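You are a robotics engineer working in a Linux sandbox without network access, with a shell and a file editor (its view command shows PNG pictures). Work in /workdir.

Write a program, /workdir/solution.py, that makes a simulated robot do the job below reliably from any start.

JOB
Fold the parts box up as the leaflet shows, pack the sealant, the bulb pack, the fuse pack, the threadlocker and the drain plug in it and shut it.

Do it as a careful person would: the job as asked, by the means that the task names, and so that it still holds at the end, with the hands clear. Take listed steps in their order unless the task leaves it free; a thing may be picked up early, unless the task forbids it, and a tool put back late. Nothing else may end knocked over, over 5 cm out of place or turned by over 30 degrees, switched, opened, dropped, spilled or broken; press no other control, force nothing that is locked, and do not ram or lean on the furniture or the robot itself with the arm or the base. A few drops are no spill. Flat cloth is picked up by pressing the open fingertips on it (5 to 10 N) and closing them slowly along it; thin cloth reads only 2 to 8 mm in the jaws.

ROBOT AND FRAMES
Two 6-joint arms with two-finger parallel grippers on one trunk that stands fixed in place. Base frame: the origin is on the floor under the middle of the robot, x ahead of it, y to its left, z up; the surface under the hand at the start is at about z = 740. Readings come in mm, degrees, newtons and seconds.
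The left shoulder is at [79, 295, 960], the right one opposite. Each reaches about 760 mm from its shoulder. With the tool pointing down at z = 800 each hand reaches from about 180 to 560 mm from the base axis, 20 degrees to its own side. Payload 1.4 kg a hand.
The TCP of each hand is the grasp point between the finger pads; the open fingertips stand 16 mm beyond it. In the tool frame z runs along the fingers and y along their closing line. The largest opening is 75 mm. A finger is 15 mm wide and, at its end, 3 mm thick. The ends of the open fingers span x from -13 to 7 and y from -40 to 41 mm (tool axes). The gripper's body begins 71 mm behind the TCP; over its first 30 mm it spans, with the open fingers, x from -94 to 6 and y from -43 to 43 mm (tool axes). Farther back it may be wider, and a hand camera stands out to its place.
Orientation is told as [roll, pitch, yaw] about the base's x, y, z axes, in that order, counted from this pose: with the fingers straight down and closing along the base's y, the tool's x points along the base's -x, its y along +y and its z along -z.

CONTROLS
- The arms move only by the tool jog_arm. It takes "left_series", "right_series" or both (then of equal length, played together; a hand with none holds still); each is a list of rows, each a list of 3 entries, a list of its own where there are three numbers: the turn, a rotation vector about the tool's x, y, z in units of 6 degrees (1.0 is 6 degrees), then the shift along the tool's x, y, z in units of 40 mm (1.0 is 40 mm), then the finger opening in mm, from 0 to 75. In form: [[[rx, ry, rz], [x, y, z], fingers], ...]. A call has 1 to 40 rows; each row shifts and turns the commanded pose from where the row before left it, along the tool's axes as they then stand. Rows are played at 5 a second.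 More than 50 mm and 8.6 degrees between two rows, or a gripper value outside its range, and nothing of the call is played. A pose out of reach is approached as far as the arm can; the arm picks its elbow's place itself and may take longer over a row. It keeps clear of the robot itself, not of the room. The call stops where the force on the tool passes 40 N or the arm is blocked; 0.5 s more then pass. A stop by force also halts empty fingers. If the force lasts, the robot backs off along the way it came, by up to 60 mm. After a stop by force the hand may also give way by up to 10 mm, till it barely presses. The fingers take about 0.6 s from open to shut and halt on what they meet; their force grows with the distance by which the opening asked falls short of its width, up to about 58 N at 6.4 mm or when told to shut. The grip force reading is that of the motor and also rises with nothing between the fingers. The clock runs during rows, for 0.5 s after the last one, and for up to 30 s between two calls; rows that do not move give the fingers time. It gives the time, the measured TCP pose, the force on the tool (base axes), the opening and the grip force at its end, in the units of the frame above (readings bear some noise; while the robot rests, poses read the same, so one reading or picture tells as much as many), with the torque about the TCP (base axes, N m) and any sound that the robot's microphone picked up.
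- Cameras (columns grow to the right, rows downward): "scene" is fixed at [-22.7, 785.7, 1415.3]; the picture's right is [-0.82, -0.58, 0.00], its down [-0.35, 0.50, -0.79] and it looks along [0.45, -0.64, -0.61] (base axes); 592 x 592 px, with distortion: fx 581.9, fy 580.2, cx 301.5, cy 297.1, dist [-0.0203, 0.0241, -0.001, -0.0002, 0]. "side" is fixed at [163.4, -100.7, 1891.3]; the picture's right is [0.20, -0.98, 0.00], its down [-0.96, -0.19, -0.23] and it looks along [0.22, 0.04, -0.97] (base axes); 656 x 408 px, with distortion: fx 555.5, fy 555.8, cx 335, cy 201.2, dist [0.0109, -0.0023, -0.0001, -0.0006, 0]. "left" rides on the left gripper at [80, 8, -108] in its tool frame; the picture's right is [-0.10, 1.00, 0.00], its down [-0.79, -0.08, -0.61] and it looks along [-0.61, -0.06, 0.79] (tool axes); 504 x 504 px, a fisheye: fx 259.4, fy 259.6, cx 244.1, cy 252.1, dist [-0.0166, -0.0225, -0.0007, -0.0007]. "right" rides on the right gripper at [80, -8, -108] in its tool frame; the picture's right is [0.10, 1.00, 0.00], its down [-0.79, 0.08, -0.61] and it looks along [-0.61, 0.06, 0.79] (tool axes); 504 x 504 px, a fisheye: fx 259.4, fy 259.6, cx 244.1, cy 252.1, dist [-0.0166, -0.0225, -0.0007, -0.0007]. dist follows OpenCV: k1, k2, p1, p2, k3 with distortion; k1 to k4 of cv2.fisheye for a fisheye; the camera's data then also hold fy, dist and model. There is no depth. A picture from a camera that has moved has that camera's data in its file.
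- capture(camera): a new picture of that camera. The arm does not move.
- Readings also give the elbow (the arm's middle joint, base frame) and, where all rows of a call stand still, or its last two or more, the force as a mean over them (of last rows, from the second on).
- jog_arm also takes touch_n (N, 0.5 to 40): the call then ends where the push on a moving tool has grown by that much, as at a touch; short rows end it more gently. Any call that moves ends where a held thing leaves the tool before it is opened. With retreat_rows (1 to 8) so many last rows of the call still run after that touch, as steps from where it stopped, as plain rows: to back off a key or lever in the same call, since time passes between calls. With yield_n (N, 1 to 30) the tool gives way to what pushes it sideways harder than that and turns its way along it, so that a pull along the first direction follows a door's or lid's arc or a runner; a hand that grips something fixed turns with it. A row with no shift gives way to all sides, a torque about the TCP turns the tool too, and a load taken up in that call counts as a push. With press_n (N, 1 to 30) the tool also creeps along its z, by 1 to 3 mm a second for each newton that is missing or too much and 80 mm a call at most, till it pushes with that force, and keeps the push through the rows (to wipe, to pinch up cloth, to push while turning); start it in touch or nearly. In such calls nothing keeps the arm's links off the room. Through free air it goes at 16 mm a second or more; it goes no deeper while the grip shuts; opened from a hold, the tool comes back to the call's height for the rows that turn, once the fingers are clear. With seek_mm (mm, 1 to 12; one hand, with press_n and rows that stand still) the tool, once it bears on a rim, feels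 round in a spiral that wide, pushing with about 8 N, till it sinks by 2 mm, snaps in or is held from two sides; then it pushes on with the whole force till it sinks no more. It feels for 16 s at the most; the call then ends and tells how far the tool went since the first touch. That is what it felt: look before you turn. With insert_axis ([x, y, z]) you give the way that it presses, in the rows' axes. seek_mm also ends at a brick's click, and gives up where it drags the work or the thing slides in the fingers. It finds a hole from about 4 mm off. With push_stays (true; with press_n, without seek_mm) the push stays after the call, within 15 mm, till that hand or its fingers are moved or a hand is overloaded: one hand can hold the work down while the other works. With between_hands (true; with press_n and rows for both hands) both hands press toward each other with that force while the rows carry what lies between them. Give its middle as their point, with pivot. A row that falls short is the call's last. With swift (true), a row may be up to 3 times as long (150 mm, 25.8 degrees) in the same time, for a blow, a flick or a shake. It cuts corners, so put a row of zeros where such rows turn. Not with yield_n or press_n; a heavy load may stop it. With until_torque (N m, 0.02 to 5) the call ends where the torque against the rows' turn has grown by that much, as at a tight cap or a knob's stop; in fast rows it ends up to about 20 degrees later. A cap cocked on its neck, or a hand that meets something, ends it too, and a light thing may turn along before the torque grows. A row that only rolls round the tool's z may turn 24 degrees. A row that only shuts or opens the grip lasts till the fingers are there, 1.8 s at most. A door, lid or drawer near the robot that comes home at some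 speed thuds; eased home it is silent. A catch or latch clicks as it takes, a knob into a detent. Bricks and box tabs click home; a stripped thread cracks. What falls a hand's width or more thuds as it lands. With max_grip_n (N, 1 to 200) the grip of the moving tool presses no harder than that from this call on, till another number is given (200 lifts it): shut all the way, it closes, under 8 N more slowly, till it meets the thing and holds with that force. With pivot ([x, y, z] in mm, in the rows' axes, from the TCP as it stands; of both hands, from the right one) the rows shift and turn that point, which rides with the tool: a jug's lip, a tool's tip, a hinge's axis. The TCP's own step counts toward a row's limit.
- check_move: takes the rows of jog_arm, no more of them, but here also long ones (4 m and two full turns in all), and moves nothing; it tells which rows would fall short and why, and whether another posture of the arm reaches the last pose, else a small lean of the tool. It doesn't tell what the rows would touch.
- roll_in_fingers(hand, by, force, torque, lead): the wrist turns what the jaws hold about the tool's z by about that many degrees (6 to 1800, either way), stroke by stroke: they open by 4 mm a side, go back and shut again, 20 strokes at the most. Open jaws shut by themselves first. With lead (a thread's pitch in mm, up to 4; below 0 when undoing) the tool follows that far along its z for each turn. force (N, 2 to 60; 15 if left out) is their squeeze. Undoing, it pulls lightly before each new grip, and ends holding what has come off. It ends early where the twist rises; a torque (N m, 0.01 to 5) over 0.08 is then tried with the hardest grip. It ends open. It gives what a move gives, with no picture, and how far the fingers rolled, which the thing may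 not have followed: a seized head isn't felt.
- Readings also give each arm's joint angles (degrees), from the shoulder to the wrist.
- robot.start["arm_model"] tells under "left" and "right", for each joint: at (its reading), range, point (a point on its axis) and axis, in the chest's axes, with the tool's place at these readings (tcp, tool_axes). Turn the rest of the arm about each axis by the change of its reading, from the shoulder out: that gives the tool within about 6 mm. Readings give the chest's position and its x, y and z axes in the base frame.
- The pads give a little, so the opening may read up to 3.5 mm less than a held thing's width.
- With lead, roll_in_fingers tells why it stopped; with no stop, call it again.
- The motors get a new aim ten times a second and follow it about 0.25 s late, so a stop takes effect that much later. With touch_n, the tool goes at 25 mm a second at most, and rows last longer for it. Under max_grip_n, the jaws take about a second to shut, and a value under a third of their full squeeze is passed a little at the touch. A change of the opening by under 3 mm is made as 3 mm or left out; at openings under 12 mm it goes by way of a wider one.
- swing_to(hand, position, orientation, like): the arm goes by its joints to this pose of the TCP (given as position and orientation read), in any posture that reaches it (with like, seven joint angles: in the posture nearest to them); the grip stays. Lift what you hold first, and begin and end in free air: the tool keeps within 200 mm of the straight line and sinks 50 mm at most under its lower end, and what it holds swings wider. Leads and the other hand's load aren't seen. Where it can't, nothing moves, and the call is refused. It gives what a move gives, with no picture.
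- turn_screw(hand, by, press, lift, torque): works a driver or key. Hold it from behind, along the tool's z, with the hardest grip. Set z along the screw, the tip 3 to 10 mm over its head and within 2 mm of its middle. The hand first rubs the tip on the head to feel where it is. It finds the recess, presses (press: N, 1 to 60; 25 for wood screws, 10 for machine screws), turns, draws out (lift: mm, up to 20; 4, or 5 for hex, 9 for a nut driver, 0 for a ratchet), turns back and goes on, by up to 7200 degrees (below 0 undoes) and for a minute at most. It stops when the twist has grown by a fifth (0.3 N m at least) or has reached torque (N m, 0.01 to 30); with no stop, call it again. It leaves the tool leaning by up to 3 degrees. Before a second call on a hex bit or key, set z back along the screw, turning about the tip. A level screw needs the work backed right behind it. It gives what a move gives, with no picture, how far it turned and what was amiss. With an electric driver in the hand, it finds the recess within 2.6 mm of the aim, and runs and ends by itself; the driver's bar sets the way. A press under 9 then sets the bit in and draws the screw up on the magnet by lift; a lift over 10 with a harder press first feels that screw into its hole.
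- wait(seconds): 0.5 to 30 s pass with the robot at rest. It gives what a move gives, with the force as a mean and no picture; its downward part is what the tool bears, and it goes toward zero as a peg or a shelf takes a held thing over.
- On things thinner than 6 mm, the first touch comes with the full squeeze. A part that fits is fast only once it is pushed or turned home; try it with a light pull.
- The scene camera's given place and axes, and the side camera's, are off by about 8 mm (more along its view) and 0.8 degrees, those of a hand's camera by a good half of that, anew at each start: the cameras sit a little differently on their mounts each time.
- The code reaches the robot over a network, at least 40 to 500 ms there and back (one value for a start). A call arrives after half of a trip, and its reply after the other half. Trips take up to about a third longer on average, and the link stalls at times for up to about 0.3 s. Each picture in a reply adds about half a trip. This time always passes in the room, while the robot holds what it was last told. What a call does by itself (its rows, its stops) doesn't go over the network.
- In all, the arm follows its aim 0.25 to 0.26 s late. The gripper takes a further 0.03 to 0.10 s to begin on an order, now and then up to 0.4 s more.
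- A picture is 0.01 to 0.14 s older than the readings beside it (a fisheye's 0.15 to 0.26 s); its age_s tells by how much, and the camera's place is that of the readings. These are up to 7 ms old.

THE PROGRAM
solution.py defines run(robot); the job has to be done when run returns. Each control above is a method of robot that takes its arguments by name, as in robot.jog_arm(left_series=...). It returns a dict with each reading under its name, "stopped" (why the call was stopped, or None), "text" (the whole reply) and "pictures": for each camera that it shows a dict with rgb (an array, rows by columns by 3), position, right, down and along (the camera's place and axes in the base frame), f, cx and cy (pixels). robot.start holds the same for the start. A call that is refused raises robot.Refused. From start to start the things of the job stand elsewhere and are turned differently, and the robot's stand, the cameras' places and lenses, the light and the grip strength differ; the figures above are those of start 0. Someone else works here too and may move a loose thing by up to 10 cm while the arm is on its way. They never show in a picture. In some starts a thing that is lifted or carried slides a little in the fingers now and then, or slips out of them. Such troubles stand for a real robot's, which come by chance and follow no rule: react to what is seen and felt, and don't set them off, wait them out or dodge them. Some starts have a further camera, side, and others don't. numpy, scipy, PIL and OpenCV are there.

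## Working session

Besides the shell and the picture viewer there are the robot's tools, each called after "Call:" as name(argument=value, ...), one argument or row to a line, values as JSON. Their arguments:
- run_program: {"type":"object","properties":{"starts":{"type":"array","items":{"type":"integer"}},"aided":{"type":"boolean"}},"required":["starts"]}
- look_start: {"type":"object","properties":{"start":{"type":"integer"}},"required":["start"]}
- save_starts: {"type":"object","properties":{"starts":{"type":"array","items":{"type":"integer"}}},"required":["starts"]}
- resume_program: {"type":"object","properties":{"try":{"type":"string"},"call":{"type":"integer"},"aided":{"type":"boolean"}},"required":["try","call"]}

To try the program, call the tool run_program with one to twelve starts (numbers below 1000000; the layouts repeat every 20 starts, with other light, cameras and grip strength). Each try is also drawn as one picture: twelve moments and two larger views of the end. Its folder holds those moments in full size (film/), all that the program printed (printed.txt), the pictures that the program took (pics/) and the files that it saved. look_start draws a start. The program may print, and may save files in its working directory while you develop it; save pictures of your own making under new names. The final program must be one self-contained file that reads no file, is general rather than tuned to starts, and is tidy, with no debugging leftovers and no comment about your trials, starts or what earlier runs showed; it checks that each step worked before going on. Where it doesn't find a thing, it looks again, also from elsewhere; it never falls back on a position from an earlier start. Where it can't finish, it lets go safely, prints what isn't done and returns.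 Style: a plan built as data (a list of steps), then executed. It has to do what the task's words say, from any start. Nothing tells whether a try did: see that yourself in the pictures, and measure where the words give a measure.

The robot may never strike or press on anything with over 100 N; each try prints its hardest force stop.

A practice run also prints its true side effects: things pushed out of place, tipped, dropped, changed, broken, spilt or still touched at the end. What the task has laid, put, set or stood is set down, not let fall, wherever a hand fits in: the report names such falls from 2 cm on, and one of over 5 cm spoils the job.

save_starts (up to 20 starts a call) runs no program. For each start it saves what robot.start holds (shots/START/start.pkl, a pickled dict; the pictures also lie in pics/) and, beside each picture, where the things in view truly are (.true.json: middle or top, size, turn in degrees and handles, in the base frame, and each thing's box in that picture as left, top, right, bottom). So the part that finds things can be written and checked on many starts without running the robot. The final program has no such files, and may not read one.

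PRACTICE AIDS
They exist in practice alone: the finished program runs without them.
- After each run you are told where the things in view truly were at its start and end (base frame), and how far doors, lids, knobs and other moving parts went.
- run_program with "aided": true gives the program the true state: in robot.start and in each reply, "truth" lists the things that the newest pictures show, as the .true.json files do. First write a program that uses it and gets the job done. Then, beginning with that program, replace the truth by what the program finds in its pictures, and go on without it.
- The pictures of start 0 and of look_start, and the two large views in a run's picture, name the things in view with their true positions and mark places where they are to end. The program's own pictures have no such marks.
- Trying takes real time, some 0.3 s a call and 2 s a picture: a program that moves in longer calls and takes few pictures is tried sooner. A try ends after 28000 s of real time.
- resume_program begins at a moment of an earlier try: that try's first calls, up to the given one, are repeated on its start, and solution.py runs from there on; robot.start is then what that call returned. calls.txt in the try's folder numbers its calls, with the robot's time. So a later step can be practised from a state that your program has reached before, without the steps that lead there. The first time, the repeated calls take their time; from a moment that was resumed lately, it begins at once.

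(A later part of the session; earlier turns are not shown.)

```bash
cd /workdir; cat src/p3_vision.py src/p45_calib.py
```

```text
# ---------------------------------------------------------------- pictures

def camera_pose(picture):
    axes = np.array([picture["right"], picture["down"], picture["along"]], float).T
    return frame(Rotation.from_matrix(axes).as_matrix(), picture["position"])


def unit(vectors):
    return vectors / (np.linalg.norm(vectors, axis=-1, keepdims=True) + 1e-9)


def small_move(values, centre=np.zeros(3)):
    """A shift and a turn about `centre`, from six numbers."""
    R = turn(values[3:])
    return frame(R, centre - R @ centre + values[:3])


class View:
    """A picture, where it was taken from, and the balls of the robot that stand in its way."""

    def __init__(self, picture, pose, balls):
        self.lens, self.pose, self.eye = picture, pose, pose[:3, 3]
        self.balls = balls[np.linalg.norm(balls[:, :3] - self.eye, axis=1) > balls[:, 3] + 22]
        rgb = cv2.GaussianBlur(picture["rgb"].astype(np.float32), (0, 0), 0.6) + 8
        red, green, blue = np.log(rgb).transpose(2, 0, 1)
        self.light, self.warm, self.green = np.log(rgb.mean(axis=2)), red - blue, green - (red + blue) / 2

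    def pixels(self, points):
        x, y, z = np.moveaxis(apply(inverse(self.pose), points), -1, 0)
        k = self.lens["dist"]
        if self.lens["model"] == "fisheye":
            radius = np.hypot(x, y) + 1e-9
            angle = np.minimum(1.5, np.arctan2(radius, z))
            scale = angle * np.polyval([*k[3::-1], 1], angle ** 2) / radius
            u, v = x * scale, y * scale
        else:
            x, y = np.clip([x, y] / np.maximum(z, 1), -2, 2)
            square = x * x + y * y
            scale = np.polyval([k[4], k[1], k[0], 1], square)
            u = x * scale + 2 * k[2] * x * y + k[3] * (square + 2 * x * x)
            v = y * scale + 2 * k[3] * x * y + k[2] * (square + 2 * y * y)
        return np.stack([self.lens["f"] * u + self.lens["cx"], self.lens["fy"] * v + self.lens["cy"]], axis=-1)

    def shows(self, points):
        """Which of the points (n, 3) lie in the picture and are not hidden by the robot."""
        pixels, sight = self.pixels(points), points - self.eye
        far = np.linalg.norm(sight, axis=1)
        shown = ((pixels > 3) & (pixels < vec(*self.light.shape[::-1]) - 4)).all(axis=1)
        shown &= sight @ self.pose[:3, 2] > 0.47 * far
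        sight = sight / far[:, None]
        for *centre, radius in self.balls:
            along = sight @ (centre - self.eye)
            shown &= (along < 0) | (along > far + radius) | (norm(centre - self.eye) ** 2 - along ** 2 > (radius + 3) ** 2)
        for low, high in [CHEST_PLATE]:
            first, last = np.sort([(low - self.eye) / (sight + 1e-9), (high - self.eye) / (sight + 1e-9)], axis=0)
            shown &= np.maximum(0, first.max(axis=1)) > np.minimum(far, last.min(axis=1))
        return shown

    @staticmethod
    def values(image, pixels):
        flat = pixels.reshape(len(pixels), -1, 2).astype(np.float32)
        return cv2.remap(image, flat, None, cv2.INTER_LINEAR, borderMode=cv2.BORDER_REPLICATE).reshape(pixels.shape[:-1])


# ---------------------------------------------------------------- finding the box by its edges

# How an edge shows: card against grey, a dashed cut, card against card, the dark line of a flat crease.
OUTLINE, FLUTES, SHADE, CREASE = range(4)
PANEL_NAMES = list(PANELS)
Edges = namedtuple("Edges", "panel point along outward kind")


def rim_pieces(length=9.0):
    """Short pieces of every panel's rim: the panel, the panel joined on there or -1, the middle, the way out."""
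    pieces = []
    for index, (name, panel) in enumerate(PANELS.items()):
        kin = [other for other in PANELS if other == panel.parent or PANELS[other].parent == name]
        for a, b in zip(panel.outline, np.roll(panel.outline, -1, axis=0)):
            count, out = int(norm(b - a) / length), unit(vec(b[1] - a[1], a[0] - b[0]))
            out = -out if inside_outline(((a + b) / 2 + 0.5 * out)[None], panel.outline)[0] else out
            for point in (a + (b - a) * (k + 0.5) / count for k in range(count)):
                joined = [other for other in kin if inside_outline((point + out)[None], PANELS[other].outline)[0]]
                pieces.append((index, PANEL_NAMES.index(joined[0]) if joined else -1, *point, CARD / 2, *out, 0))
    pieces = np.array(pieces)
    return pieces[:, 0].astype(int), pieces[:, 1].astype(int), pieces[:, 2:5], pieces[:, 5:]


RIM_PANEL, RIM_JOINED, RIM_POINT, RIM_OUT = rim_pieces()


def carried_by(name):
    """The numbers of a panel and of those that hang on it."""
    return [PANEL_NAMES.index(name)] + [k for other in HINGED if PANELS[other].parent == name for k in carried_by(other)]


def placed(frames, panel, points, share=1.0):
    """Points (share 1) or directions (share 0) of panels, in the base frame."""
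    return np.einsum("nij,nj->ni", frames[panel, :3, :3], points) + share * frames[panel, :3, 3]


def first_panel(frames, eye, points, skip=-1):
    """The first panel on the line of sight through each point, or -1, and how far beyond the point it lies."""
    far = np.linalg.norm(points - eye, axis=1)
    found, beyond = np.full(len(points), -1), np.full(len(points), np.inf)
    for index, panel in enumerate(PANELS.values()):
        start = apply(inverse(frames[index]), eye)
        sight = (points - eye) @ frames[index, :3, :3]
        share = (CARD / 2 - start[2]) / (sight[:, 2] + 1e-9)
        hit = start[:2] + share[:, None] * sight[:, :2]
        near = (hit > panel.outline.min(axis=0)).all(axis=1) & (hit < panel.outline.max(axis=0)).all(axis=1)
        near = np.flatnonzero(near & (share > 0) & ((share - 1) * far < beyond) & (index != skip))
        near = near[inside_outline(hit[near], panel.outline)]
        found[near], beyond[near] = index, (share[near] - 1) * far[near]
    return found, beyond


def visible_edges(frames, view, panels=None):
    """The pieces of rim that the view should show, with the way to the outside of each in the picture."""
    chosen = np.isin(RIM_PANEL, panels) if panels else slice(None)
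    panel, joined, middle, out = RIM_PANEL[chosen], RIM_JOINED[chosen], RIM_POINT[chosen], RIM_OUT[chosen]
    along = np.cross(Z, out)
    sight = view.eye - placed(frames, panel, middle)
    far = np.linalg.norm(sight, axis=1)
    facing, above = ((sight * placed(frames, panel, axis, 0)).sum(axis=1) / far for axis in (out, 0 * out + Z))
    face = np.where((facing > 0) == (above > 0), -1, 1)[:, None] * Z
    rim = middle + face * CARD / 2
    across = unit(np.cross(sight, placed(frames, panel, along, 0)))
    across *= np.sign((across * placed(frames, panel, out + face, 0)).sum(axis=1))[:, None]
    points = placed(frames, panel, rim)
    beside, depth = first_panel(frames, view.eye, points + 3.5 * across, panel)
    clear = view.shows(points) & view.shows(points + 4 * across) & (apply(inverse(frames[0]), points)[:, 2] > -6)
    clear &= (first_panel(frames, view.eye, points - 2 * across, panel)[1] > -3) & (depth > -3)
    flat = (joined > panel) & ((frames[panel, :3, 2] * frames[joined, :3, 2]).sum(axis=1) > 0.9)
    kinds = {OUTLINE: beside < 0,
             FLUTES: (joined < 0) & (abs(out[:, 0]) > 0.7) & (facing > 0.45) & (far < 1.7 * view.lens["f"]),
             SHADE: (beside >= 0) & (beside != joined) & (depth > 8) & ((facing < 0.2) | (abs(out[:, 0]) < 0.7)),
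             CREASE: flat & (above > 0.5) & (far < 1.2 * view.lens["f"])}
    picks = [np.flatnonzero(clear & kinds[kind]) for kind in kinds]
    kind, pick = np.repeat(list(kinds), list(map(len, picks))), np.concatenate(picks)
    outward = unit(view.pixels(points[pick] + across[pick]) - view.pixels(points[pick]))
    point = np.choose(kind[:, None], [rim[pick], middle[pick], rim[pick], middle[pick] + Z * CARD / 2])
    return Edges(panel[pick], point, along[pick], outward, kind)


def edge_strength(frames, view, edges, reach):
    """How much the picture looks like each edge, from 0 to 1, at steps of half a pixel across it."""
    centres, along = placed(frames, edges.panel, edges.point), placed(frames, edges.panel, edges.along, 0)
    line = view.pixels(centres[:, None] + np.linspace(-3.6, 3.6, 5)[:, None] * along[:, None])
    offsets = np.arange(-2 * reach - 8, 2 * reach + 9) / 2
    pixels = line[:, :, None] + offsets[:, None] * edges.outward[:, None, None]
    warm, light = view.values(view.warm, pixels).mean(axis=1), view.values(view.light, pixels)
    shade, dashes = light.mean(axis=1), light.std(axis=1)

    def at(profile, *steps):
        return np.mean([np.roll(profile, -step, axis=1)[:, 8:-8] for step in steps], axis=0)

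    strength = np.choose(edges.kind[:, None], [
        (at(warm, -3) - at(warm, 3)) / 0.3, (at(dashes, -1, 0, 1) - 0.02) / 0.1,
        abs(at(shade, -3) - at(shade, 3)) / 0.4, (at(shade, -8, 8) - at(shade, -1, 1)) / 0.12])
    return offsets[8:-8], np.tanh(np.maximum(0, strength))


def edge_score(box, view, panels=None, reach=2):
    """How many pieces of rim the picture bears out, less a toll for each that it should show."""
    frames = box.frames()
    edges = visible_edges(frames, view, panels)
    if not len(edges.kind):
        return 0.0
    return float((edge_strength(frames, view, edges, reach)[1].max(axis=1) - 0.3).sum())


Fit = namedtuple("Fit", "box doubt scatter found share")


def fit_box(box, view, leeway, reaches=(14, 9, 6, 4, 3)):
    """Moves the box and its creases until its edges lie on those in the picture.

    `leeway` tells how far each of the six pose numbers ("pose") and each named crease may be off. The fit
    holds the moved box, each crease's remaining doubt, the pose's covariance, the count of edges found
    and their share of those sought.
    """
    names = [name for name in leeway if name != "pose"]
    spread = vec(*leeway["pose"], *(leeway[name] for name in names))
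    centre = box.pose[:3, 3]

    def moved(values):
        changes = {name: box.angles[name] + change for name, change in zip(names, values[6:])}
        return Box(small_move(values[:6], centre) @ box.pose, box.angles | changes)

    values = np.zeros(len(spread))
    for reach in reaches:
        frames = moved(values).frames()
        edges = visible_edges(frames, view)
        if (edges.kind < SHADE).sum() < 10:
            return Fit(box, dict(zip(names, spread[6:])), np.diag(spread[:6] ** 2), 0, 0.0)
        offsets, strength = edge_strength(frames, view, edges, reach)
        here = view.pixels(placed(frames, edges.panel, edges.point))
        slopes = np.array([((view.pixels(placed(moved(values + 0.1 * step).frames(), edges.panel, edges.point)) - here)
                            * edges.outward).sum(axis=1) / 0.1 for step in np.eye(len(values))]).T
        inner = strength[:, 1:-1]
        peaks = np.where((inner >= strength[:, :-2]) & (inner > strength[:, 2:]) & (inner > 0.25), inner, 0)
        change, rows = np.zeros(len(values)), np.arange(len(peaks))
        for width in np.geomspace(reach, max(0.7, reach / 5), 8):
            off = offsets[1:-1] - (slopes @ change)[:, None]
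            best = (peaks ** 2 / (1 + (off / width) ** 2)).argmax(axis=1)
            miss = off[rows, best]
            weight = peaks[rows, best] ** 2 / (1 + (miss / width) ** 2) ** 2 * np.where(edges.kind < SHADE, 1, 0.4)
            weight /= max(1.5, width) ** 2
            normal = slopes.T @ (slopes * weight[:, None]) + np.diag(spread ** -2.0)
            change += np.linalg.solve(normal, slopes.T @ (weight * miss) - (values + change) / spread ** 2)
        values += change
    found = (peaks[rows, best] > 0) & (abs(miss) < 1.6)
    scatter = np.linalg.inv(normal)
    doubt = dict(zip(names, np.sqrt(np.diag(scatter))[6:]))
    return Fit(moved(values), doubt, scatter[:6, :6], int(found.sum()), float(found[edges.kind < SHADE].mean()))


def search_crease(box, view, name, low, high):
    """The angle of one crease that the picture bears out best."""
    angles = np.arange(low, high + 1, 2.5)
    scores = [edge_score(Box(box.pose, box.angles | {name: angle}), view, carried_by(name)) for angle in angles]
    return float(angles[np.argmax(scores)])


# ---------------------------------------------------------------- the table seen from above

Ground = namedtuple("Ground", "shown light warm green")


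class Grid:
    """Points of the table at even steps, from `low` to `high`."""

    def __init__(self, low, high, step):
        self.step = step
        x, y = np.meshgrid(*(np.arange(a, b, step) for a, b in zip(low, high)), indexing="ij")
        self.points = np.dstack([x, y, np.full(x.shape, TABLE)])

    def laid(self, view, height=0.0):
        """The view laid onto the grid, at that height over the table."""
        points = self.points + height * Z
        shown = view.shows(points.reshape(-1, 3)).reshape(points.shape[:2]) & (unit(points - view.eye)[..., 2] < -0.25)
        pixels = view.pixels(points)
        return Ground(shown, *(view.values(image, pixels) for image in (view.light, view.warm, view.green)))

    def ground(self, view, height=0.0):
        """The same, with the bare table's shade and colour taken out."""
        shown, *layers = self.laid(view, height)
        return Ground(shown, *(layer - bare for layer, bare in zip(layers, table_colour(view))))

    def stamp(self, shapes, half):
        """A picture of convex shapes (points from the middle, and a value), each drawn over those before."""
        count = int(half / self.step)
        picture = np.zeros((2 * count + 1, 2 * count + 1), np.float32)
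        for points, value in shapes:
            corners = np.int32(16 * (points[:, 1::-1] / self.step + count))
            cv2.fillConvexPoly(picture, cv2.convexHull(corners), value, shift=4)
        return picture

    def best_match(self, pose, yaws, score_of):
        """Turns and shifts a pose to where `score_of` (a turned pose, to a score for each grid point) is highest."""
        best = -np.inf, pose
        for yaw in yaws:
            turned = about(pose[:3, 3], Z, yaw) @ pose
            score = score_of(turned)
            if score.max() > best[0]:
                best = score.max(), frame(turned[:3, :3], self.points[np.unravel_index(score.argmax(), score.shape)])
        return best


WHOLE_TABLE = Grid((120, -690), (840, 690), 3.0)
FAR_TABLE = Grid((170, -690), (840, 690), 3.0)
SURE_TABLE = Grid((300, -520), (700, 520), 12.0)


def table_colour(view):
    shown, *layers = SURE_TABLE.laid(view)
    if shown.sum() < 20:
        return 0, 0, 0
    warm, far = abs(layers[1]), np.linalg.norm(SURE_TABLE.points - view.eye, axis=2)
    grey = shown & (warm <= np.percentile(warm[shown], 15) + 0.08)
    return [np.median(layer[grey & (far <= np.median(far[grey]))]) for layer in layers]


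def matched(evidence, stamp):
    return cv2.filter2D(np.float32(evidence), -1, np.float32(stamp), borderType=cv2.BORDER_CONSTANT)


def shadow_of(points, view):
    """Where the lines of sight through the points meet the table."""
    sight = points - view.eye
    return view.eye + sight * ((TABLE - view.eye[2]) / np.minimum(sight[:, 2:], -20))


def corners_of(low, high):
    return np.array([[x, y, z] for x in (low[0], high[0]) for y in (low[1], high[1]) for z in (low[2], high[2])], float)


def search_box(box, views, yaws):
    """The place on the table where the box's outline best covers what has the card's colour in the views."""
    grounds = [WHOLE_TABLE.ground(view) for view in views]
    cards = [np.where((g.warm > 0.25) & (g.warm < 1.0) & (abs(g.green) < 0.2), 1, -1) * g.shown for g in grounds]

    def score_of(pose):
        panels = [apply(T, np.pad(panel.outline, ((0, 0), (0, 1))))
                  for panel, T in zip(PANELS.values(), Box(pose, box.angles).frames())]
        stamps = [WHOLE_TABLE.stamp([(shadow_of(points, view) - pose[:3, 3], 1) for points in panels], 375) for view in views]
        return sum(map(matched, cards, stamps))

    return Box(WHOLE_TABLE.best_match(box.pose, yaws, score_of)[1], box.angles)


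def middle_of(grounds, layer):
    """The median of one layer over the views that show each point."""
    stack = np.ma.array([layer(ground) for ground in grounds], mask=[~ground.shown for ground in grounds])
    return np.ma.median(stack, axis=0).filled(0)


def outlined(pose, near, far, half):
    return apply(pose, corners_of((near, -half, 0), (far, half, 0)))


STAND_HALF, STAND_LEAN, STAND_LENGTH = 212.0, 26.0, 305.0


def find_stand(views):
    """The middle of the front edge of the leaflet's white stand, or None."""
    grounds = [WHOLE_TABLE.ground(view) for view in views]
    pale = np.clip(middle_of(grounds, lambda g: np.where(g.warm < 0.25, g.light + g.warm, 0)), -0.1, 0.3)

    def score_of(pose):
        shapes = [(outlined(pose, -12, 18, STAND_HALF + 25), -1), (outlined(pose, 1.5, 18, STAND_HALF), 1)]
        stamp = WHOLE_TABLE.stamp(shapes, 250)
        score = matched(pale, np.where(stamp > 0, 1 / (stamp > 0).sum(), stamp / (stamp < 0).sum()))
        return score * (WHOLE_TABLE.points[..., 0] > 400)

    score, pose = WHOLE_TABLE.best_match(np.eye(4), np.arange(-35, 36, 1.0), score_of)
    return pose if score > 0.09 else None


def find_table_edge(views):
    """The x of the table's near edge, where the warmer floor begins; 0 if it does not show."""
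    grid = Grid((147, -500), (348, 500), 3.0)
    warm = middle_of([grid.ground(view) for view in views], lambda g: g.warm)
    step = np.median(warm[:-2] - warm[2:], axis=1)
    return grid.points[step.argmax() + 1, 0, 0] if step.max() > 0.02 else 0.0


# ---------------------------------------------------------------- the things to pack

# `hue` is the main colour as (warm, green). Each shape has its corners and what it shows of that hue
# and of brightness, from -1 to 1. `grip` is where along its length the thing is taken.
Kind = namedtuple("Kind", "length width height hue shapes grip")


def slab(near, far, half, low, high):
    return corners_of((near, -half, low), (far, half, high))


def drum(radius, low, high):
    return np.array([[*(radius * vec(*cos_sin(angle))), z] for angle in range(0, 360, 30) for z in (low, high)])


def carton(length, width, height, hue, band):
    x, y = length / 2, width / 2
    return Kind(length, width, height, hue, [
        (slab(-x - 7, x + 7, y + 7, 0, height), -1, 0), (slab(-x, x, y, 0, height), 0.4, 0),
        (slab(-x, -0.4 * x, y, height, height), -0.5, band), (slab(-0.4 * x, x, y, height, height), 1, 0)], 0)


KINDS = {
    "sealant": carton(105, 30, 22, (0.95, 0.36), -0.6),
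    "bulb pack": carton(70, 36, 23, (-0.94, -0.06), 1),
    "fuse pack": carton(60, 40, 18, (-0.19, 0.64), 1),
    "threadlocker": Kind(83, 32, 20, (0.94, -0.44), [
        (slab(-48, 16, 23, 2, 18), -1, 0), (slab(9, 38, 4.5, 8, 14), -0.5, 1.5), (slab(-41, 9, 15, 4, 17), 1, 0),
        (slab(-34, 0, 10, 20, 20), -0.3, 0.5)], -16),
    "drain plug": Kind(20, 20, 23, (0.4, -0.08), [
        (drum(17, 0, 20), -0.3, 0), (drum(10, 0, 9), 0, -0.5), (drum(10.5, 10.5, 11.5), 1.5, 0), (drum(6.5, 12, 23), -0.3, 0),
        (drum(6.5, 23, 23), -0.3, 0.7)], 0)}


def hue_share(kind, ground):
    """How much of the thing's own colour each point of the ground has, from 0 to 1."""
    warm, green = np.array(kind.hue) / norm(kind.hue) ** 2
    along, across = ground.warm * warm + ground.green * green, ground.warm * green - ground.green * warm
    return np.clip(1.8 * (along - 2.5 * abs(across)), 0, 1)


def fit_thing(kind, views, near):
    """How well the thing fits near that point, from 0 to 1, and its pose there."""
    views = sorted((view for view in views if view.shows(near[None])[0]), key=lambda view: norm(view.eye - near))[:3]
    if not views:
        return 0.0, None
    half = kind.length / 2 + 60
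    grid = Grid(near[:2] - half - 25, near[:2] + half + 25, 1.0 if kind.length < 30 else 1.5)
    grounds = [grid.ground(view) for view in views]
    layers = [(g.shown * (2 * hue_share(kind, g) - 1), g.shown * np.clip(g.light / 0.3, -1, 1)) for g in grounds]
    close = np.linalg.norm(grid.points[..., :2] - near[:2], axis=2) < 12 + kind.length / 5

    def score_of(pose):
        score, best, bare = 0, 0, 0
        for view, (hue, light) in zip(views, layers):
            cast = [(shadow_of(apply(pose, corners), view) - pose[:3, 3], *rest) for corners, *rest in kind.shapes]
            hues, lights = (grid.stamp([(shape[0], shape[k]) for shape in cast], half) for k in (1, 2))
            score += matched(hue, hues) + matched(light, lights)
            best, bare = best + abs(hues).sum() + abs(lights).sum(), bare - hues.sum()
        return (score - bare) / (best - bare) * close

    pose = frame(None, (*near[:2], TABLE))
    if kind.length > kind.width:
        pose = grid.best_match(pose, range(0, 360, 15), score_of)[1]
    return grid.best_match(pose, range(-10, 11, 2) if kind.length > kind.width else [0], score_of)


def search_thing(kind, views, grid, taken=(), tries=5):
    """The best fit of a thing among the spots of the grid that have its colour and none of it round them."""
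    share = middle_of([grid.ground(view, 0.55 * kind.height) for view in views], lambda g: hue_share(kind, g))
    outer = kind.length / 2 + 14
    stamp = grid.stamp([(drum(outer + 12, 0, 0), -1), (drum(outer, 0, 0), 0), (drum(0.6 * kind.width, 0, 0), 1)], outer + 15)
    score = matched(share, np.where(stamp > 0, 1 / (stamp > 0).sum(), 3 * stamp / (stamp < 0).sum()))
    for middle, radius in taken:
        score[np.linalg.norm(grid.points - middle, axis=2) < radius] = 0
    best = 0.0, None
    for _ in range(tries):
        if score.max() < 0.02 or best[0] > 0.55:
            break
        spot = grid.points[np.unravel_index(score.argmax(), score.shape)]
        score[np.linalg.norm(grid.points - spot, axis=2) < outer] = 0
        best = max(best, fit_thing(kind, views, spot + Z * kind.height / 2), key=lambda fit: fit[0])
    return best




# ---------------------------------------------------------------- where the hands truly are

Shot = namedtuple("Shot", "arm picture postures")
ERROR_SPREAD = vec(0.5, 0.35, 0.6, 2.2, 1.8, 2.8, 4, 4, 5, 0.3, 0.3, 0.3, 1.3, 1.3, 1.3)
SHOT_SPREAD = vec(0.8, 0.8, 0.8, 0.25, 0.25, 0.25)


def view_of(shot):
    balls = np.vstack([arm.balls_at(read + arm.offsets, width) for arm, (read, width) in shot.postures.items()])
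    return View(shot.picture, shot.arm.pose_at(shot.postures[shot.arm][0] + shot.arm.offsets) @ shot.arm.camera, balls)


def high_views(shots):
    return [view for view in map(view_of, shots) if view.eye[2] > TABLE + 270]


def sighting(shot, box, leeway, reaches):
    """Where a shot has the box, told in the camera's frame, and the weight to give that. None if it is unclear."""
    view = view_of(shot)
    fit = fit_box(box, view, {"pose": leeway}, reaches)
    if fit.found < 25 or fit.share < 0.7:
        return None
    lever = np.eye(6)
    lever[:3, 3:] = np.radians(np.cross(np.eye(3), fit.box.pose[:3, 3] - view.eye)).T
    scatter = fit.scatter + lever @ np.diag(SHOT_SPREAD ** 2) @ lever.T
    return shot, inverse(view.pose) @ fit.box.pose, np.linalg.inv(np.linalg.cholesky(scatter))


def calibrate(arms, shots, box):
    """Finds the arms' errors and the box's place that make all shots agree. Gives the shots that do agree."""
    first = box.pose

    def misses(values):
        box.pose = small_move(vec(*values[:2], 0, 0, 0, values[2]), first[:3, 3]) @ first
        for arm, errors in zip(arms, np.split(values[3:], len(arms))):
            arm.set_errors(errors * ERROR_SPREAD)
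        seen = [(shot.arm.pose_at(shot.postures[shot.arm][0] + shot.arm.offsets) @ shot.arm.camera @ pose, weight)
                for shot, pose, weight in sightings]
        return [weight @ vec(*(T - box.pose)[:3, 3], *turn_of(T[:3, :3] @ box.pose[:3, :3].T)) for T, weight in seen]

    values = np.concatenate([np.zeros(3)] + [arm.errors / ERROR_SPREAD for arm in arms])
    for leeway, reaches in (((25, 25, 20, 3, 3, 5), (40, 28, 18, 12, 8, 5, 3)), ((12, 12, 12, 2, 2, 2), (12, 8, 5, 3))):
        sightings = list(filter(None, (sighting(shot, box, leeway, reaches) for shot in shots)))
        values = least_squares(lambda v: np.concatenate([v[:3] / 100, v[3:], *misses(v)]), values,
                               loss="soft_l1", f_scale=2, max_nfev=20).x
        left_over = misses(values)
    return [shot for (shot, _, _), miss in zip(sightings, left_over) if norm(miss) < 6]
```

```bash
cd /workdir; cat dev/dj.py dev/dry2.py dev/lg.py dev/mk.py dev/lib.py; cat solution.py
```

```text
"""development wrapper: logs, truth comparison, resume, dry runs"""
from lib import *
import glob,copy,traceback,time,builtins
import lib
NOTES=[]
def note(*a): NOTES.append(' '.join(str(x) for x in a))
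def r1(v): return np.round(v).astype(int).tolist() if np.ndim(v) else int(round(v))
class Tap2(Tap):
    def __init__(s,r): super().__init__(r);s.truth={};s.fresh={};s.base=0;s.clock=0
    def __getattr__(s,n):
        def f(**k):
            r=getattr(s.r,n)(**k);s.clock=r.get('clock',s.clock)
            q={a:b for a,b in r.items() if a!='text'}
            if n=='capture':
                q['pictures']={c:dict(p,rgb=cv2.imencode('.jpg',p['rgb'],[1,97,cv2.IMWRITE_JPEG_SAMPLING_FACTOR,cv2.IMWRITE_JPEG_SAMPLING_FACTOR_444])[1]) for c,p in r['pictures'].items()}
                s.fresh={t['name']:t for t in r.get('truth',[])};s.truth.update(s.fresh)
            fr=[f'{f.name}:{f.lineno}' for f in traceback.extract_stack() if f.name not in('move','travel','f','play','track','<module>')][-1]
            s.log.append((n,dict(k,at=fr,extra=s.extra() if s.extra else None),q))
            if r.get('heard'): note('   SOUND',s.n,r['heard'])
            if r.get('stopped'): note('   STOP',s.n,fr,r['stopped'][:150])
            return r
        return f
    @property
    def n(s): return s.base+len(s.log)-1
def sees(self,view,spans,f=Bench.sees_box):
    tap=self.hands.robot;fits=[];fb=lib.fit_box
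    lib.fit_box=lambda *a,**k:fits.append(fb(*a,**k)) or fits[-1]
    before=Box(self.box.pose,dict(self.box.angles))
    try: ok=f(self,view,spans)
    finally: lib.fit_box=fb
    F=fits[-1];T=Box(self.box.pose);got=truth_into(T,tap.fresh.values());e=F.box.pose[:2,3]-T.pose[:2,3]
    tap.log[-1][1].update(before=before,spans=spans,after=F.box,ok=ok)
    bad=[n for n in got if n in spans or abs(got[n]-F.box.angles[n])>5]
    if spans or not ok or bad or norm(e)>3.5:
        note(f"  #{tap.n} {'ok' if ok else 'NO'} {F.found}/{F.share:.2f}",*(['e',r1(e)] if norm(e)>2.5 else []),*[f"{short(n)}{F.box.angles[n]:.0f}"+(f"({got[n]:.0f})" if n in got else '')+(f"~{F.doubt[n]:.0f}" if F.doubt.get(n,0)>3 else '') for n in HINGED if n in spans or n in bad])
    return ok
def spot(self,name,views,grid,f=Bench.spot):
    tap=self.hands.robot;q=[];st=lib.search_thing
    lib.search_thing=lambda *a,**k:q.append(st(*a,**k)) or q[-1]
    try: ok=f(self,name,views,grid)
    finally: lib.search_thing=st
    t=tap.truth.get(name);o=f"  #{tap.n} {name[:4]} {q[0][0]:.2f}"
    if ok:
        P=self.things[name];o+=f" at {r1(P[:2,3])}"
        if t: o+=f" e{r1(P[:2,3]-apply(frame(rz(t['yaw']),t['centre']),(KINDS[name].grip,0,0))[:2])} {wrapped(heading(P)-t['yaw'],180) if name!='drain plug' else 0:.0f}"
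    elif t: o+=f" MISSED {r1(t['centre'])}"
    if len(views)<3 or not ok: note(o)
    return ok
class DJ(Job):
    def attempt(s,step):
        tap=s.bench.hands.robot;i=PLAN.index(step)
        if not isinstance(tap.r,Fake):
            s.bench.hands.robot=None;hold=s.hold;s.hold=[k for k,v in vars(lib).items() if v is hold and k.isupper()][0] if hold else None
            s.states=None;st=pickle.dumps(s);s.bench.hands.robot=tap;s.hold=hold;STATES[tap.n]=(i,st)
        b=s.bench.box
        note(f"[{i}] @{tap.n} t{tap.clock:.0f} {step.title}",*([r1(b.pose[:2,3]),r1(wrapped(heading(b.pose),180))] if b else []))
        ok=super().attempt(step)
        if step.title=='look round' and ok: note('  stand',r1(s.bench.fixtures[0].pose[:2,3]) if s.bench.fixtures[0].pose is not None else None,'edge',s.bench.table_edge,'station',r1(s.folder.station[:2,3]),{n[:4]:r1(p[:2,3]) for n,p in s.bench.things.items()})
        if not ok: note('  FAILED');FAILS.append(i)
        return ok
STATES={};FAILS=[]
def dev_run(robot,stop=None,resume=None,plan=None,finish=True):
    Bench.sees_box=sees;Bench.spot=spot;tap=Tap2(robot);index=0
    lib.print=lambda *a:note('  !',*a)
    if resume:
        run,call=resume;index,st=pickle.load(open(glob.glob(f'/workdir/runs/{run}')[0]+'/states.pkl','rb'))[call];job=pickle.loads(st);job.bench.hands.robot=tap
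        job.hold=getattr(lib,job.hold) if job.hold else None;tap.base=call
    else: job=DJ(tap)
    b=job.bench
    tap.extra=lambda:dict(arms={h:{k:getattr(a,k) for k in('sent','aim','lean','errors','read','width','opening','told_camera')} for h,a in b.arms.items()},box=b.box and Box(b.box.pose.copy(),dict(b.box.angles)),things=dict(b.things))
    left=None
    try:
        left=job.work(PLAN[:stop],index) if plan is None else plan(job)
        if finish: job.finish()
    except Exception: note(traceback.format_exc()[-900:]);print(NOTES[-1])
    finally:
        open('notes.txt','w').write('\n'.join(NOTES)+'\n');pickle.dump((tap.base,tap.log),open('log2.pkl','wb'));pickle.dump(STATES,open('states.pkl','wb'))
        print('fails',FAILS,'left',left and left[0].title,'t',round(tap.clock))
from dj import *
from gr1 import layout
STANDS={17:(516,-9,-2),9:(558,9,13),1:(573,-84,0),3:(585,-123,5),14:(588,126,-1),0:(600,120,14),16:(600,33,-16),5:(636,150,10),4:(657,0,0),18:(699,0,0),2:(708,0,0),10:(717,0,0)}
EDGE={18:288,2:240,5:240,10:240}
NOM={'wall top':20,'far side':(20,93),'near side':(20,93),'far wing':(20,98),'near wing':(20,98),'flap':(18,67)}
def dry(st,stop=None):
    I=layout(st);r=Fake(st);tap=Tap(r);tap.clock=0;tap.n=0;job=Job(tap);b=job.bench
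    def survey():
        t=I['parts box'];P=frame(rz(t['yaw']),[*t['centre'][:2],740])
        if abs(t['yaw'])>90: P=P@np.diag([-1.,1,1,1])
        for a in b.arms.values(): b.go_to(a,*LOOKOUT)
        b.box=Box(P);x,y,w=STANDS.get(st,(720,0,0));b.fixtures=stand_blocks(frame(rz(w),(x,y,740)));b.table_edge=EDGE.get(st,189)
        b.things.update({n:frame(rz(I[n]['yaw']),[*I[n]['centre'][:2],740])@frame(None,KINDS[n].grip*X) for n in KINDS if n in I});checked(b)
    b.survey=survey;b.measure=lambda *a:None;Packer.look_for=lambda *a:None;Packer.check_grip=lambda *a:None;Packer.check_packed=lambda *a:None
    oc=Packer.carry;od=Packer.draw_nearer
    def carry(s,name,c,goal): print('  carry',name[:4],c.arm.name[0],c.pitch,c.roll,r1(s.things[name][:2,3]),'->',r1(goal[:2,3]));return oc(s,name,c,goal)
    def draw(s,name): a=r1(s.things[name][:2,3]);od(s,name);print('  draw',name[:4],a,r1(s.things[name][:2,3]))
    Packer.carry=carry;Packer.draw_nearer=draw;t=time.time()
    for i,step in enumerate(PLAN[:stop]):
        try:
            if isinstance(step,Chore):
                if step.how and step.how[0] not in b.things: continue
                getattr(job,step.action)(*step.how)
                if i==1: print('==',st,'station',r1(b.box.pose[:2,3]))
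                continue
            if step.action is Folder.lift_lid or 1: job.fold(step)
        except Trouble as e: print('  TROUBLE',i,step.title,e,[(f.name,f.lineno) for f in traceback.extract_tb(e.__traceback__)][2:5]);job.recover()
        if isinstance(step,Chore): continue
        A=b.box.angles;n=step.how.get('name')
        if step.action is Folder.break_crease: A[n]=20
        elif step.action is Folder.fold_over:
            A[n]={'flap':67}.get(n,95)
            if 'side' in n: A[n[:-4]+'front ear']=A[n[:-4]+'back ear']=-40
        elif step.action is Folder.fold_ear: A[f"{step.how['side']} {step.how['end']} ear"]=87
        else: A.update({'raise_front':{'front wall':49,'wall top':8,'inner wall':16},'roll_front':dict.fromkeys([*ROLLED,'far side','near side'],90),'lift_lid':{'back wall':15},'raise_back':{'back wall':41,'lid':10},'shut_lid':{'back wall':88,'lid':92,'flap':90}}.get(step.action.__name__,{}))
    job.finish();Packer.carry=oc;Packer.draw_nearer=od;print('  robot',round(r.t),'cpu',round(time.time()-t))
if __name__=='__main__':
    for st in sys.argv[1:]: dry(int(st))
"""lg.py run lo hi : jog calls;  lg.py run lo hi pics [W]: pictures with fitted edges"""
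from dj import *
from vt import draw,sheet
def load2(run):
    d=sorted(glob.glob('/workdir/runs/'+run) or glob.glob('/workdir/runs/'+run+'*'))[-1];base,log=pickle.load(open(d+'/log2.pkl','rb'));return {base+i:e for i,e in enumerate(log) if i}
def arms_of(k,r=None):
    out={}
    for h,x in k['extra']['arms'].items():
        a=Arm.__new__(Arm);a.name=h;a.side=SIDE[h];a.__dict__.update(x);a.usual=joints_for(a.side,frame(FINGERS_DOWN,(345,295*a.side,935)))[0];a.set_errors(x['errors']);out[h]=a
        if r and h+'_position' in r: a.note(r)
    return out
def view_at(e):
    n,k,r=e;A=arms_of(k);a=A[k['camera']];p=dict(r['pictures'][a.name]);p['rgb']=cv2.imdecode(p['rgb'],1)
    a.read=joints_for(a.side,camera_pose(p)@inverse(a.told_camera))[0]
    return view_of(Shot(a,p,{x:(x.read,x.width) for x in A.values()}))
def truth_box(e):
    T=Box(e[1]['extra']['box'].pose,dict(e[1]['extra']['box'].angles));T.angles.update(truth_into(T,e[2].get('truth',[])));return T
if __name__=='__main__':
    L=load2(sys.argv[1]);lo,hi=int(sys.argv[2]),int(sys.argv[3]);ims=[]
    for i in range(lo,hi+1):
        if i not in L: continue
        n,k,r=L[i]
        if len(sys.argv)>4:
            if n=='capture' and k['camera'] in SIDE:
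                W=int(sys.argv[5]) if len(sys.argv)>5 else 400;v=view_at(L[i])
                if sys.argv[4]=='raw':
                    m=cv2.resize(v.lens['rgb'][::-1,::-1,::-1],(W,W),interpolation=cv2.INTER_CUBIC).copy();cv2.putText(m,str(i),(5,18),0,.6,(0,255,255),2);ims.append(m)
                else: ims.append(draw(v,k.get('after') or k['extra']['box'],W,str(i)))
        elif n=='jog_arm':
            A=arms_of(k,r);B=inverse(k['extra']['box'].pose)
            for h,a in A.items():
                if h+'_series' in k:
                    T=B@a.pose;f=apply(T,[fingertip(1,a.width),fingertip(-1,a.width)]);m=apply(T,fingertip())-apply(B@a.aim,fingertip())
                    print(i,k['at'],h[0],len(k[h+'_series']),np.round(f[0],1),np.round(f[1],1),'miss',r1(m),'F',r1(B[:3,:3]@a.force),'w',a.width,r[h+'_finger_force'],(r['stopped'] or '')[:60],[str(v)[:90] for q,v in r.items() if 'reach' in q] or '',r.get('heard',''))
        elif n=='capture':
            T=Box(k['extra']['box'].pose);g=truth_into(T,r.get('truth',[]));print(i,'cap',k['camera'][0],'true',r1(T.pose[:2,3]),r1(heading(T.pose)),'est',np.round(k.get('after',k['extra']['box']).pose[:3,3],1),{short(n):r1(v) for n,v in g.items() if abs(v)>2})
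    if ims: sheet(ims,min(len(ims),1600//ims[0].shape[0]))
import glob
def source(): return ''.join(open(f).read() for f in sorted(glob.glob('/workdir/src/p*.py')))
import sys,pickle,json,os
sys.path.insert(0,'/workdir/dev')
import mk
open('/tmp/all_%d.py'%os.getpid(),'w').write(mk.source())
exec(compile(mk.source(),'/tmp/all_%d.py'%os.getpid(),'exec'))
np.set_printoptions(precision=1,suppress=True,linewidth=200)
TN={'left side':'near side','right side':'far side','left front ear':'near front ear','right front ear':'far front ear','left back ear':'near back ear','right back ear':'far back ear','left lid wing':'near wing','right lid wing':'far wing','lid flap':'flap'}
def short(n): return {'far wing':'FWi','near wing':'NWi'}.get(n) or (''.join(w[0] for w in n.split()).upper() if ' ' in n else n)
CAL0={'left':(vec(0.09,0.68,-0.27,0.5,0.47,-3.48),vec(0.79,-2.75,-4.99,-0.04,-0.21,0.06)),
      'right':(vec(0.49,-0.1,0.82,-1.41,1.29,2.83),vec(2.04,3.91,1.78,0.05,0.04,0.1))}
class Tap:
    """logs every call"""
    def __init__(s,r): s.r=r;s.start=r.start;s.Refused=r.Refused;s.log=[('start',None,r.start)];s.extra=None
    def __getattr__(s,n):
        def f(**k):
            r=getattr(s.r,n)(**k);s.log.append((n,dict(k,extra=s.extra() if s.extra else None),r))
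            if r.get('heard'): print('   SOUND',len(s.log)-1,r['heard'])
            return r
        return f
    def save(s):
        if not isinstance(s.r,Fake): pickle.dump(s.log,open('log.pkl','wb'))
def truth_into(box,truth,pose=True):
    got={}
    for t in truth:
        if t['name']=='parts box' and pose:
            box.pose=frame(rz(t['yaw']),[*t['centre'][:2],740])
            if abs(t['yaw'])>90: box.pose=box.pose@np.diag([-1.,1,1,1])
        if 'now' in t:
            n=t['name'][10:];n=TN.get(n,n)
            if box.mirrored: n=n.replace('near','@').replace('far','near').replace('@','far')
            got[n]=t['now']
    return got
class Fake:
    fake=True
    class Refused(Exception): pass
    def __init__(s,i):
        s.start=pickle.load(open(f'/workdir/shots/{i}/start.pkl','rb'));s.T={h:read_pose(s.start,h) for h in SIDE};s.g={h:75 for h in SIDE};s.t=0
    def rep(s):
        r={'stopped':None,'text':'','clock':s.t,'pictures':s.start['pictures'],'truth':[]}
        for h in SIDE: r.update({h+'_position':s.T[h][:3,3],h+'_orientation':Rotation.from_matrix(s.T[h][:3,:3]@FINGERS_DOWN).as_euler('xyz',degrees=True),h+'_contact_force':[0,0,0],h+'_grip_width':s.g[h],h+'_finger_force':0})
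        return r
    def jog_arm(s,**k):
        for h in SIDE:
            for t,p,g in k.get(h+'_series',[]): s.T[h]=s.T[h]@frame(turn(np.array(t)*6),np.array(p)*40);s.g[h]=g
        s.t+=.9+.2*len(k.get('left_series') or k['right_series'])
        return s.rep()
    def capture(s,camera): return s.rep()
    def wait(s,seconds): return s.rep()
def checked(bench):
    """offline: wanted poses stand for the true ones; prints tight places"""
    H=bench.hands;mv=H.move;import traceback
    def move(paths,*a,**k):
        for arm,ways in paths.items():
            o=H.other(arm);ob=arm_balls(o.side,joints_for(o.side,o.aim)[0],o.opening);A=arm.aim;g=arm.opening;worst={}
            for w in ways:
                g=g if w.opening is None else w.opening
                for T in between(A,w.pose,steps_between(A,w.pose,20,8),w.at):
                    q,m=joints_for(arm.side,T);b=arm_balls(arm.side,q,g);body=b[FINGER_BALL_COUNT:]
                    for key,v,lim in (('arm',gap_to_balls(b,ob),18),('plate',arm.room_at_chest(q),12),('table',(body[:,2]-body[:,3]).min()-740,12),('box',bench.box.gap(body[:20]),6),('stand',bench.gap_to_fixtures(b),8),('joint',m,4)):
                        if v<lim and v<worst.get(key,(99,))[0]: worst[key]=(round(v),q.round().astype(int).tolist() if key=='joint' else '')
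                A=w.pose
            if worst:
                fr=[f for f in traceback.extract_stack() if f.name not in('move','travel','<module>','f','track','approach')][-1]
                print('  tight',arm.name,fr.name,fr.lineno,worst)
        mv(paths,*a,**k)
        for arm in H.arms.values(): arm.read=joints_for(arm.side,arm.aim)[0]-arm.offsets
    H.move=move
import sys; sys.path.insert(0,'/workdir/dev')
from ex1 import *
def limit(job,R,f,opening):
    lo,hi=190,290
    while hi-lo>2:
        x=(lo+hi)/2;T=f(x);rows=[];last=R.sent
        for p in (shifted(T,vec(70,0,60)),shifted(T,vec(70,0,0)),T): m=inverse(last)@p;last=p;rows.append([(turn_of(m[:3,:3])/6).tolist(),(m[:3,3]/40).tolist(),opening])
        t=job.bench.hands.robot.r.check_move(right_series=rows)['text']
        if 'every row' in t: hi=x
        else: lo=x;why=t
    B=arm_balls(-1,joints_for(-1,f(hi))[0],opening);g=[gap_to_block(b[None],*CHEST_PLATE) for b in B]
    return f"{hi:.0f}(g{min(g):.0f}#{np.argmin(g)}{'' if 'body' in why else '?'})"
def plan(job):
    R=job.folder.front
    for yaw,pitch,roll,op in ((90,0,0,68),(90,0,0,30),(90,0,4,68),(90,0,-4,68),(90,15,0,68),(90,30,0,68),(90,40,0,68),(90,-15,0,68),(80,0,0,68),(100,0,0,68),(80,30,0,68),(100,30,0,68)):
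        note(yaw,pitch,roll,op,*[limit(job,R,lambda x:hand_pose((x,-100,z),yaw,pitch,roll),op) for z in (780,742,715)])
    for kw,rot in ((dict(),6.5),(dict(),2),(dict(grip=17,press=26),6.5),(dict(grip=17,press=21),6.5),(dict(inward=0),6.5)):
        for k in range(2): crack(job,R,'far side',-60,90,15,(11,),cam='left',rot=rot,**kw)
def run(robot): dev_run(robot,resume=('061_start2',96),plan=plan,finish=False)
```

```bash
cd /workdir; cat > solution.py <<'E'
import sys; sys.path.insert(0,'/workdir/dev')
from dj import *
def run(robot): dev_run(robot)
E
python - <<'E'
import re
p='/workdir/src/p7_pack.py';s=open(p).read()
s=s.replace("for pitch in range(-12, 55, 6):","for pitch in range(-30, 55, 6):")
s=s.replace("for pitch in range(18, 67, 6)), key=ease)","for pitch in (*range(18, 67, 6), 0, -15, -30)), key=ease)")
open(p,'w').write(s)
p='/workdir/src/p8_plan.py';s=open(p).read()
s=s.replace("""{"flap": (5, 110)}, {"flap": 55}),""","""{"flap": (5, 110)}, {"flap": 55}, "near"),""")
open(p,'w').write(s)
E
cd dev; (timeout 550 python dry2.py 9 17 1 8 > /tmp/d1.txt 2>&1 &  timeout 550 python dry2.py 7 16 18 3 > /tmp/d2.txt 2>&1; wait); cat /tmp/d1.txt /tmp/d2.txt | grep -v "tight" | cut -c1-200
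```

```text
  carry bulb r 18 0 [434, -324] -> [440, -385]
  carry thre l -30 8 [210, 302] -> [320, 430]
== 9 station [346, -38]
  carry seal r 18 0 [316, -409] -> [361, 15]
  carry bulb r 18 0 [440, -385] -> [373, -59]
  carry fuse r 12 0 [449, -467] -> [318, -55]
  carry thre l 12 0 [320, 430] -> [320, 430]
  carry thre l 12 0 [320, 430] -> [425, -33]
  carry drai l 18 0 [527, 417] -> [324, -17]
  robot 926 cpu 33
  carry seal r 18 0 [353, -336] -> [350, -385]
  carry drai l 18 0 [369, 314] -> [365, 415]
  carry thre l 18 0 [520, 308] -> [515, 430]
  carry bulb r 18 0 [533, -303] -> [530, -385]
== 17 station [336, -38]
  carry seal r 18 0 [350, -385] -> [351, 15]
  carry bulb r 18 0 [530, -385] -> [363, -59]
  carry fuse r 6 0 [357, -486] -> [308, -55]
  carry thre l 18 0 [515, 430] -> [515, 430]
  carry thre l 18 0 [515, 430] -> [415, -33]
  carry drai l 18 0 [365, 415] -> [314, -17]
  robot 970 cpu 38
  carry drai l 18 0 [405, 257] -> [350, 415]
  carry thre l 18 0 [404, 442] -> [425, 460]
  carry seal r 18 0 [536, -402] -> [530, -400]
  carry fuse r 18 0 [498, -258] -> [410, -385]
  carry bulb r -24 0 [217, -377] -> [320, -415]
== 1 station [374, -38]
  carry seal r 18 0 [530, -400] -> [361, 15]
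  carry bulb r 18 0 [320, -415] -> [373, -59]
  carry fuse r 12 0 [410, -385] -> [318, -55]
  carry thre l 18 0 [425, 460] -> [425, 460]
  carry thre l 18 0 [425, 460] -> [425, -33]
  carry drai l 18 0 [350, 415] -> [324, -17]
  robot 938 cpu 29
  carry drai l 18 0 [384, 218] -> [380, 415]
  carry thre l -12 0 [249, 352] -> [305, 460]
== 8 station [374, -38]
  carry seal r 30 0 [592, -437] -> [361, 15]
  carry bulb r 18 0 [399, -439] -> [373, -59]
  carry fuse r -6 0 [224, -457] -> [318, -55]
  carry thre l 18 0 [305, 460] -> [305, 460]
  carry thre l 18 0 [305, 460] -> [425, -33]
  carry drai l 18 0 [380, 415] -> [324, -17]
  robot 869 cpu 25
  carry bulb r 18 0 [453, -206] -> [455, -385]
  carry seal r 0 0 [280, -279] -> [335, -385]
== 7 station [374, -38]
  carry seal r 18 0 [335, -385] -> [361, 15]
  carry bulb r 18 0 [455, -385] -> [373, -59]
  draw fuse [643, -234] [583, -241]
  carry fuse r 12 -8 [583, -241] -> [318, -55]
  carry thre l 18 0 [209, 574] -> [290, 505]
  carry thre l 18 0 [290, 505] -> [425, -33]
  carry drai l 18 0 [395, 497] -> [324, -17]
  robot 885 cpu 28
  carry fuse r 18 0 [425, -374] -> [425, -385]
  carry bulb r 18 0 [405, -269] -> [320, -400]
  carry seal r 0 0 [285, -258] -> [290, -475]
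== 16 station [370, -38]
  carry seal r 18 0 [290, -475] -> [357, 15]
  carry bulb r 18 0 [320, -400] -> [369, -59]
  carry fuse r 12 0 [425, -385] -> [314, -55]
  carry thre l 18 0 [406, 479] -> [410, 475]
  carry thre l 18 0 [410, 475] -> [421, -33]
  carry drai l 18 0 [496, 460] -> [320, -17]
  robot 890 cpu 29
  carry seal r 18 0 [579, -342] -> [383, -430]
== 18 station [390, 38]
  carry seal r 18 0 [383, -430] -> [383, -430]
  carry seal r 18 0 [383, -430] -> [377, -15]
  carry bulb r 18 0 [504, -471] -> [389, 59]
  draw fuse [667, -386] [608, -378]
  carry fuse r 12 8 [608, -378] -> [334, 55]
  draw thre [652, 362] [593, 356]
  carry thre l 18 8 [593, 356] -> [441, 33]
  carry drai l 24 0 [594, 447] -> [340, 17]
  robot 877 cpu 25
  carry drai l 18 0 [560, 269] -> [560, 415]
  carry thre l 18 0 [495, 201] -> [455, 430]
== 3 station [374, -38]
  carry seal r 18 0 [563, -510] -> [361, 15]
  carry bulb r 18 0 [400, -453] -> [373, -59]
  draw fuse [684, -387] [625, -379]
  draw fuse [625, -379] [565, -370]
  carry fuse r 18 0 [565, -370] -> [318, -55]
  carry thre l 42 0 [455, 430] -> [425, -33]
  carry drai l 18 0 [560, 415] -> [324, -17]
  robot 882 cpu 22
```

```bash
cd /workdir; python - <<'E'
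p='/workdir/src/p5_bench.py';s=open(p).read()
s=s.replace("""    def go_to(self, arm, x, y, height, yaw, pitch, roll):
        pose = hand_pose((x, y * arm.side, TABLE + height), yaw * arm.side, pitch, roll * arm.side)
        if norm""","""    def go_to(self, arm, *place):
        pose = looking(arm, *place)
        if norm""")
s=s.replace("""def stand_blocks(pose):""","""def looking(arm, x, y, height, yaw, pitch, roll):
    return hand_pose((x, y * arm.side, TABLE + height), yaw * arm.side, pitch, roll * arm.side)


def stand_blocks(pose):""")
open(p,'w').write(s)
p='/workdir/src/p7_pack.py';s=open(p).read()
s=s.replace("""        kind, opening = KINDS[name], self.opening(name, pose)
        c, s""","""        kind, opening, idle = KINDS[name], self.opening(name, pose), self.bench.hands.other(arm)
        parked = idle.balls_at(idle.joints(looking(idle, *PARKED)), 14)
        c, s""")
s=s.replace("gap_to_balls(balls, self.bench.hands.other(arm).balls()) - 25","gap_to_balls(balls, parked) - 25")
open(p,'w').write(s)
E
cat /tmp/d1.txt /tmp/d2.txt | grep -E "tight|==" | cut -c1-160 | awk '{k=$2$3; if ($1=="==") print; else if (k!=last) print; last=k}' | head -90
```

```text
  tight left carry 1687 {'plate': (10, '')}
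== 9 station [346, -38]
  tight left break_crease 1332 {'stand': (4, '')}
  tight right roll_front 1454 {'box': (-4, '')}
  tight left fold_over 1364 {'stand': (6, '')}
  tight left shut_lid 1539 {'box': (-11, '')}
== 17 station [336, -38]
  tight right break_crease 1332 {'stand': (0, '')}
  tight right fold_over 1364 {'stand': (6, '')}
  tight left break_crease 1332 {'plate': (12, '')}
  tight right break_crease 1332 {'plate': (4, '')}
  tight right roll_front 1454 {'box': (-4, '')}
  tight left shut_lid 1539 {'box': (-11, '')}
  tight right carry 1687 {'plate': (10, '')}
== 1 station [374, -38]
  tight right roll_front 1454 {'box': (-4, '')}
  tight left shut_lid 1539 {'box': (-11, '')}
== 8 station [374, -38]
  tight right roll_front 1454 {'box': (-4, '')}
  tight left carry 1688 {'plate': (11, '')}
  tight left shut_lid 1539 {'box': (-11, '')}
  tight left slide_to_station 1254 {'plate': (-6, '')}
== 7 station [374, -38]
  tight right roll_front 1454 {'box': (-4, '')}
  tight left shut_lid 1539 {'box': (-11, '')}
== 16 station [370, -38]
  tight right break_crease 1332 {'plate': (10, '')}
  tight right roll_front 1454 {'box': (-4, '')}
  tight left shut_lid 1539 {'box': (-11, '')}
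== 18 station [390, 38]
  tight right fold_ear 1396 {'joint': (3, [36, 73, 32, 81, 104, 102])}
  tight left roll_front 1454 {'box': (-4, '')}
  tight right shut_lid 1539 {'box': (-11, '')}
== 3 station [374, -38]
  tight right roll_front 1454 {'box': (-4, '')}
  tight right go_over 1672 {'stand': (7, '')}
  tight right carry 1696 {'plate': (10, '')}
  tight left shut_lid 1539 {'box': (-11, '')}
```

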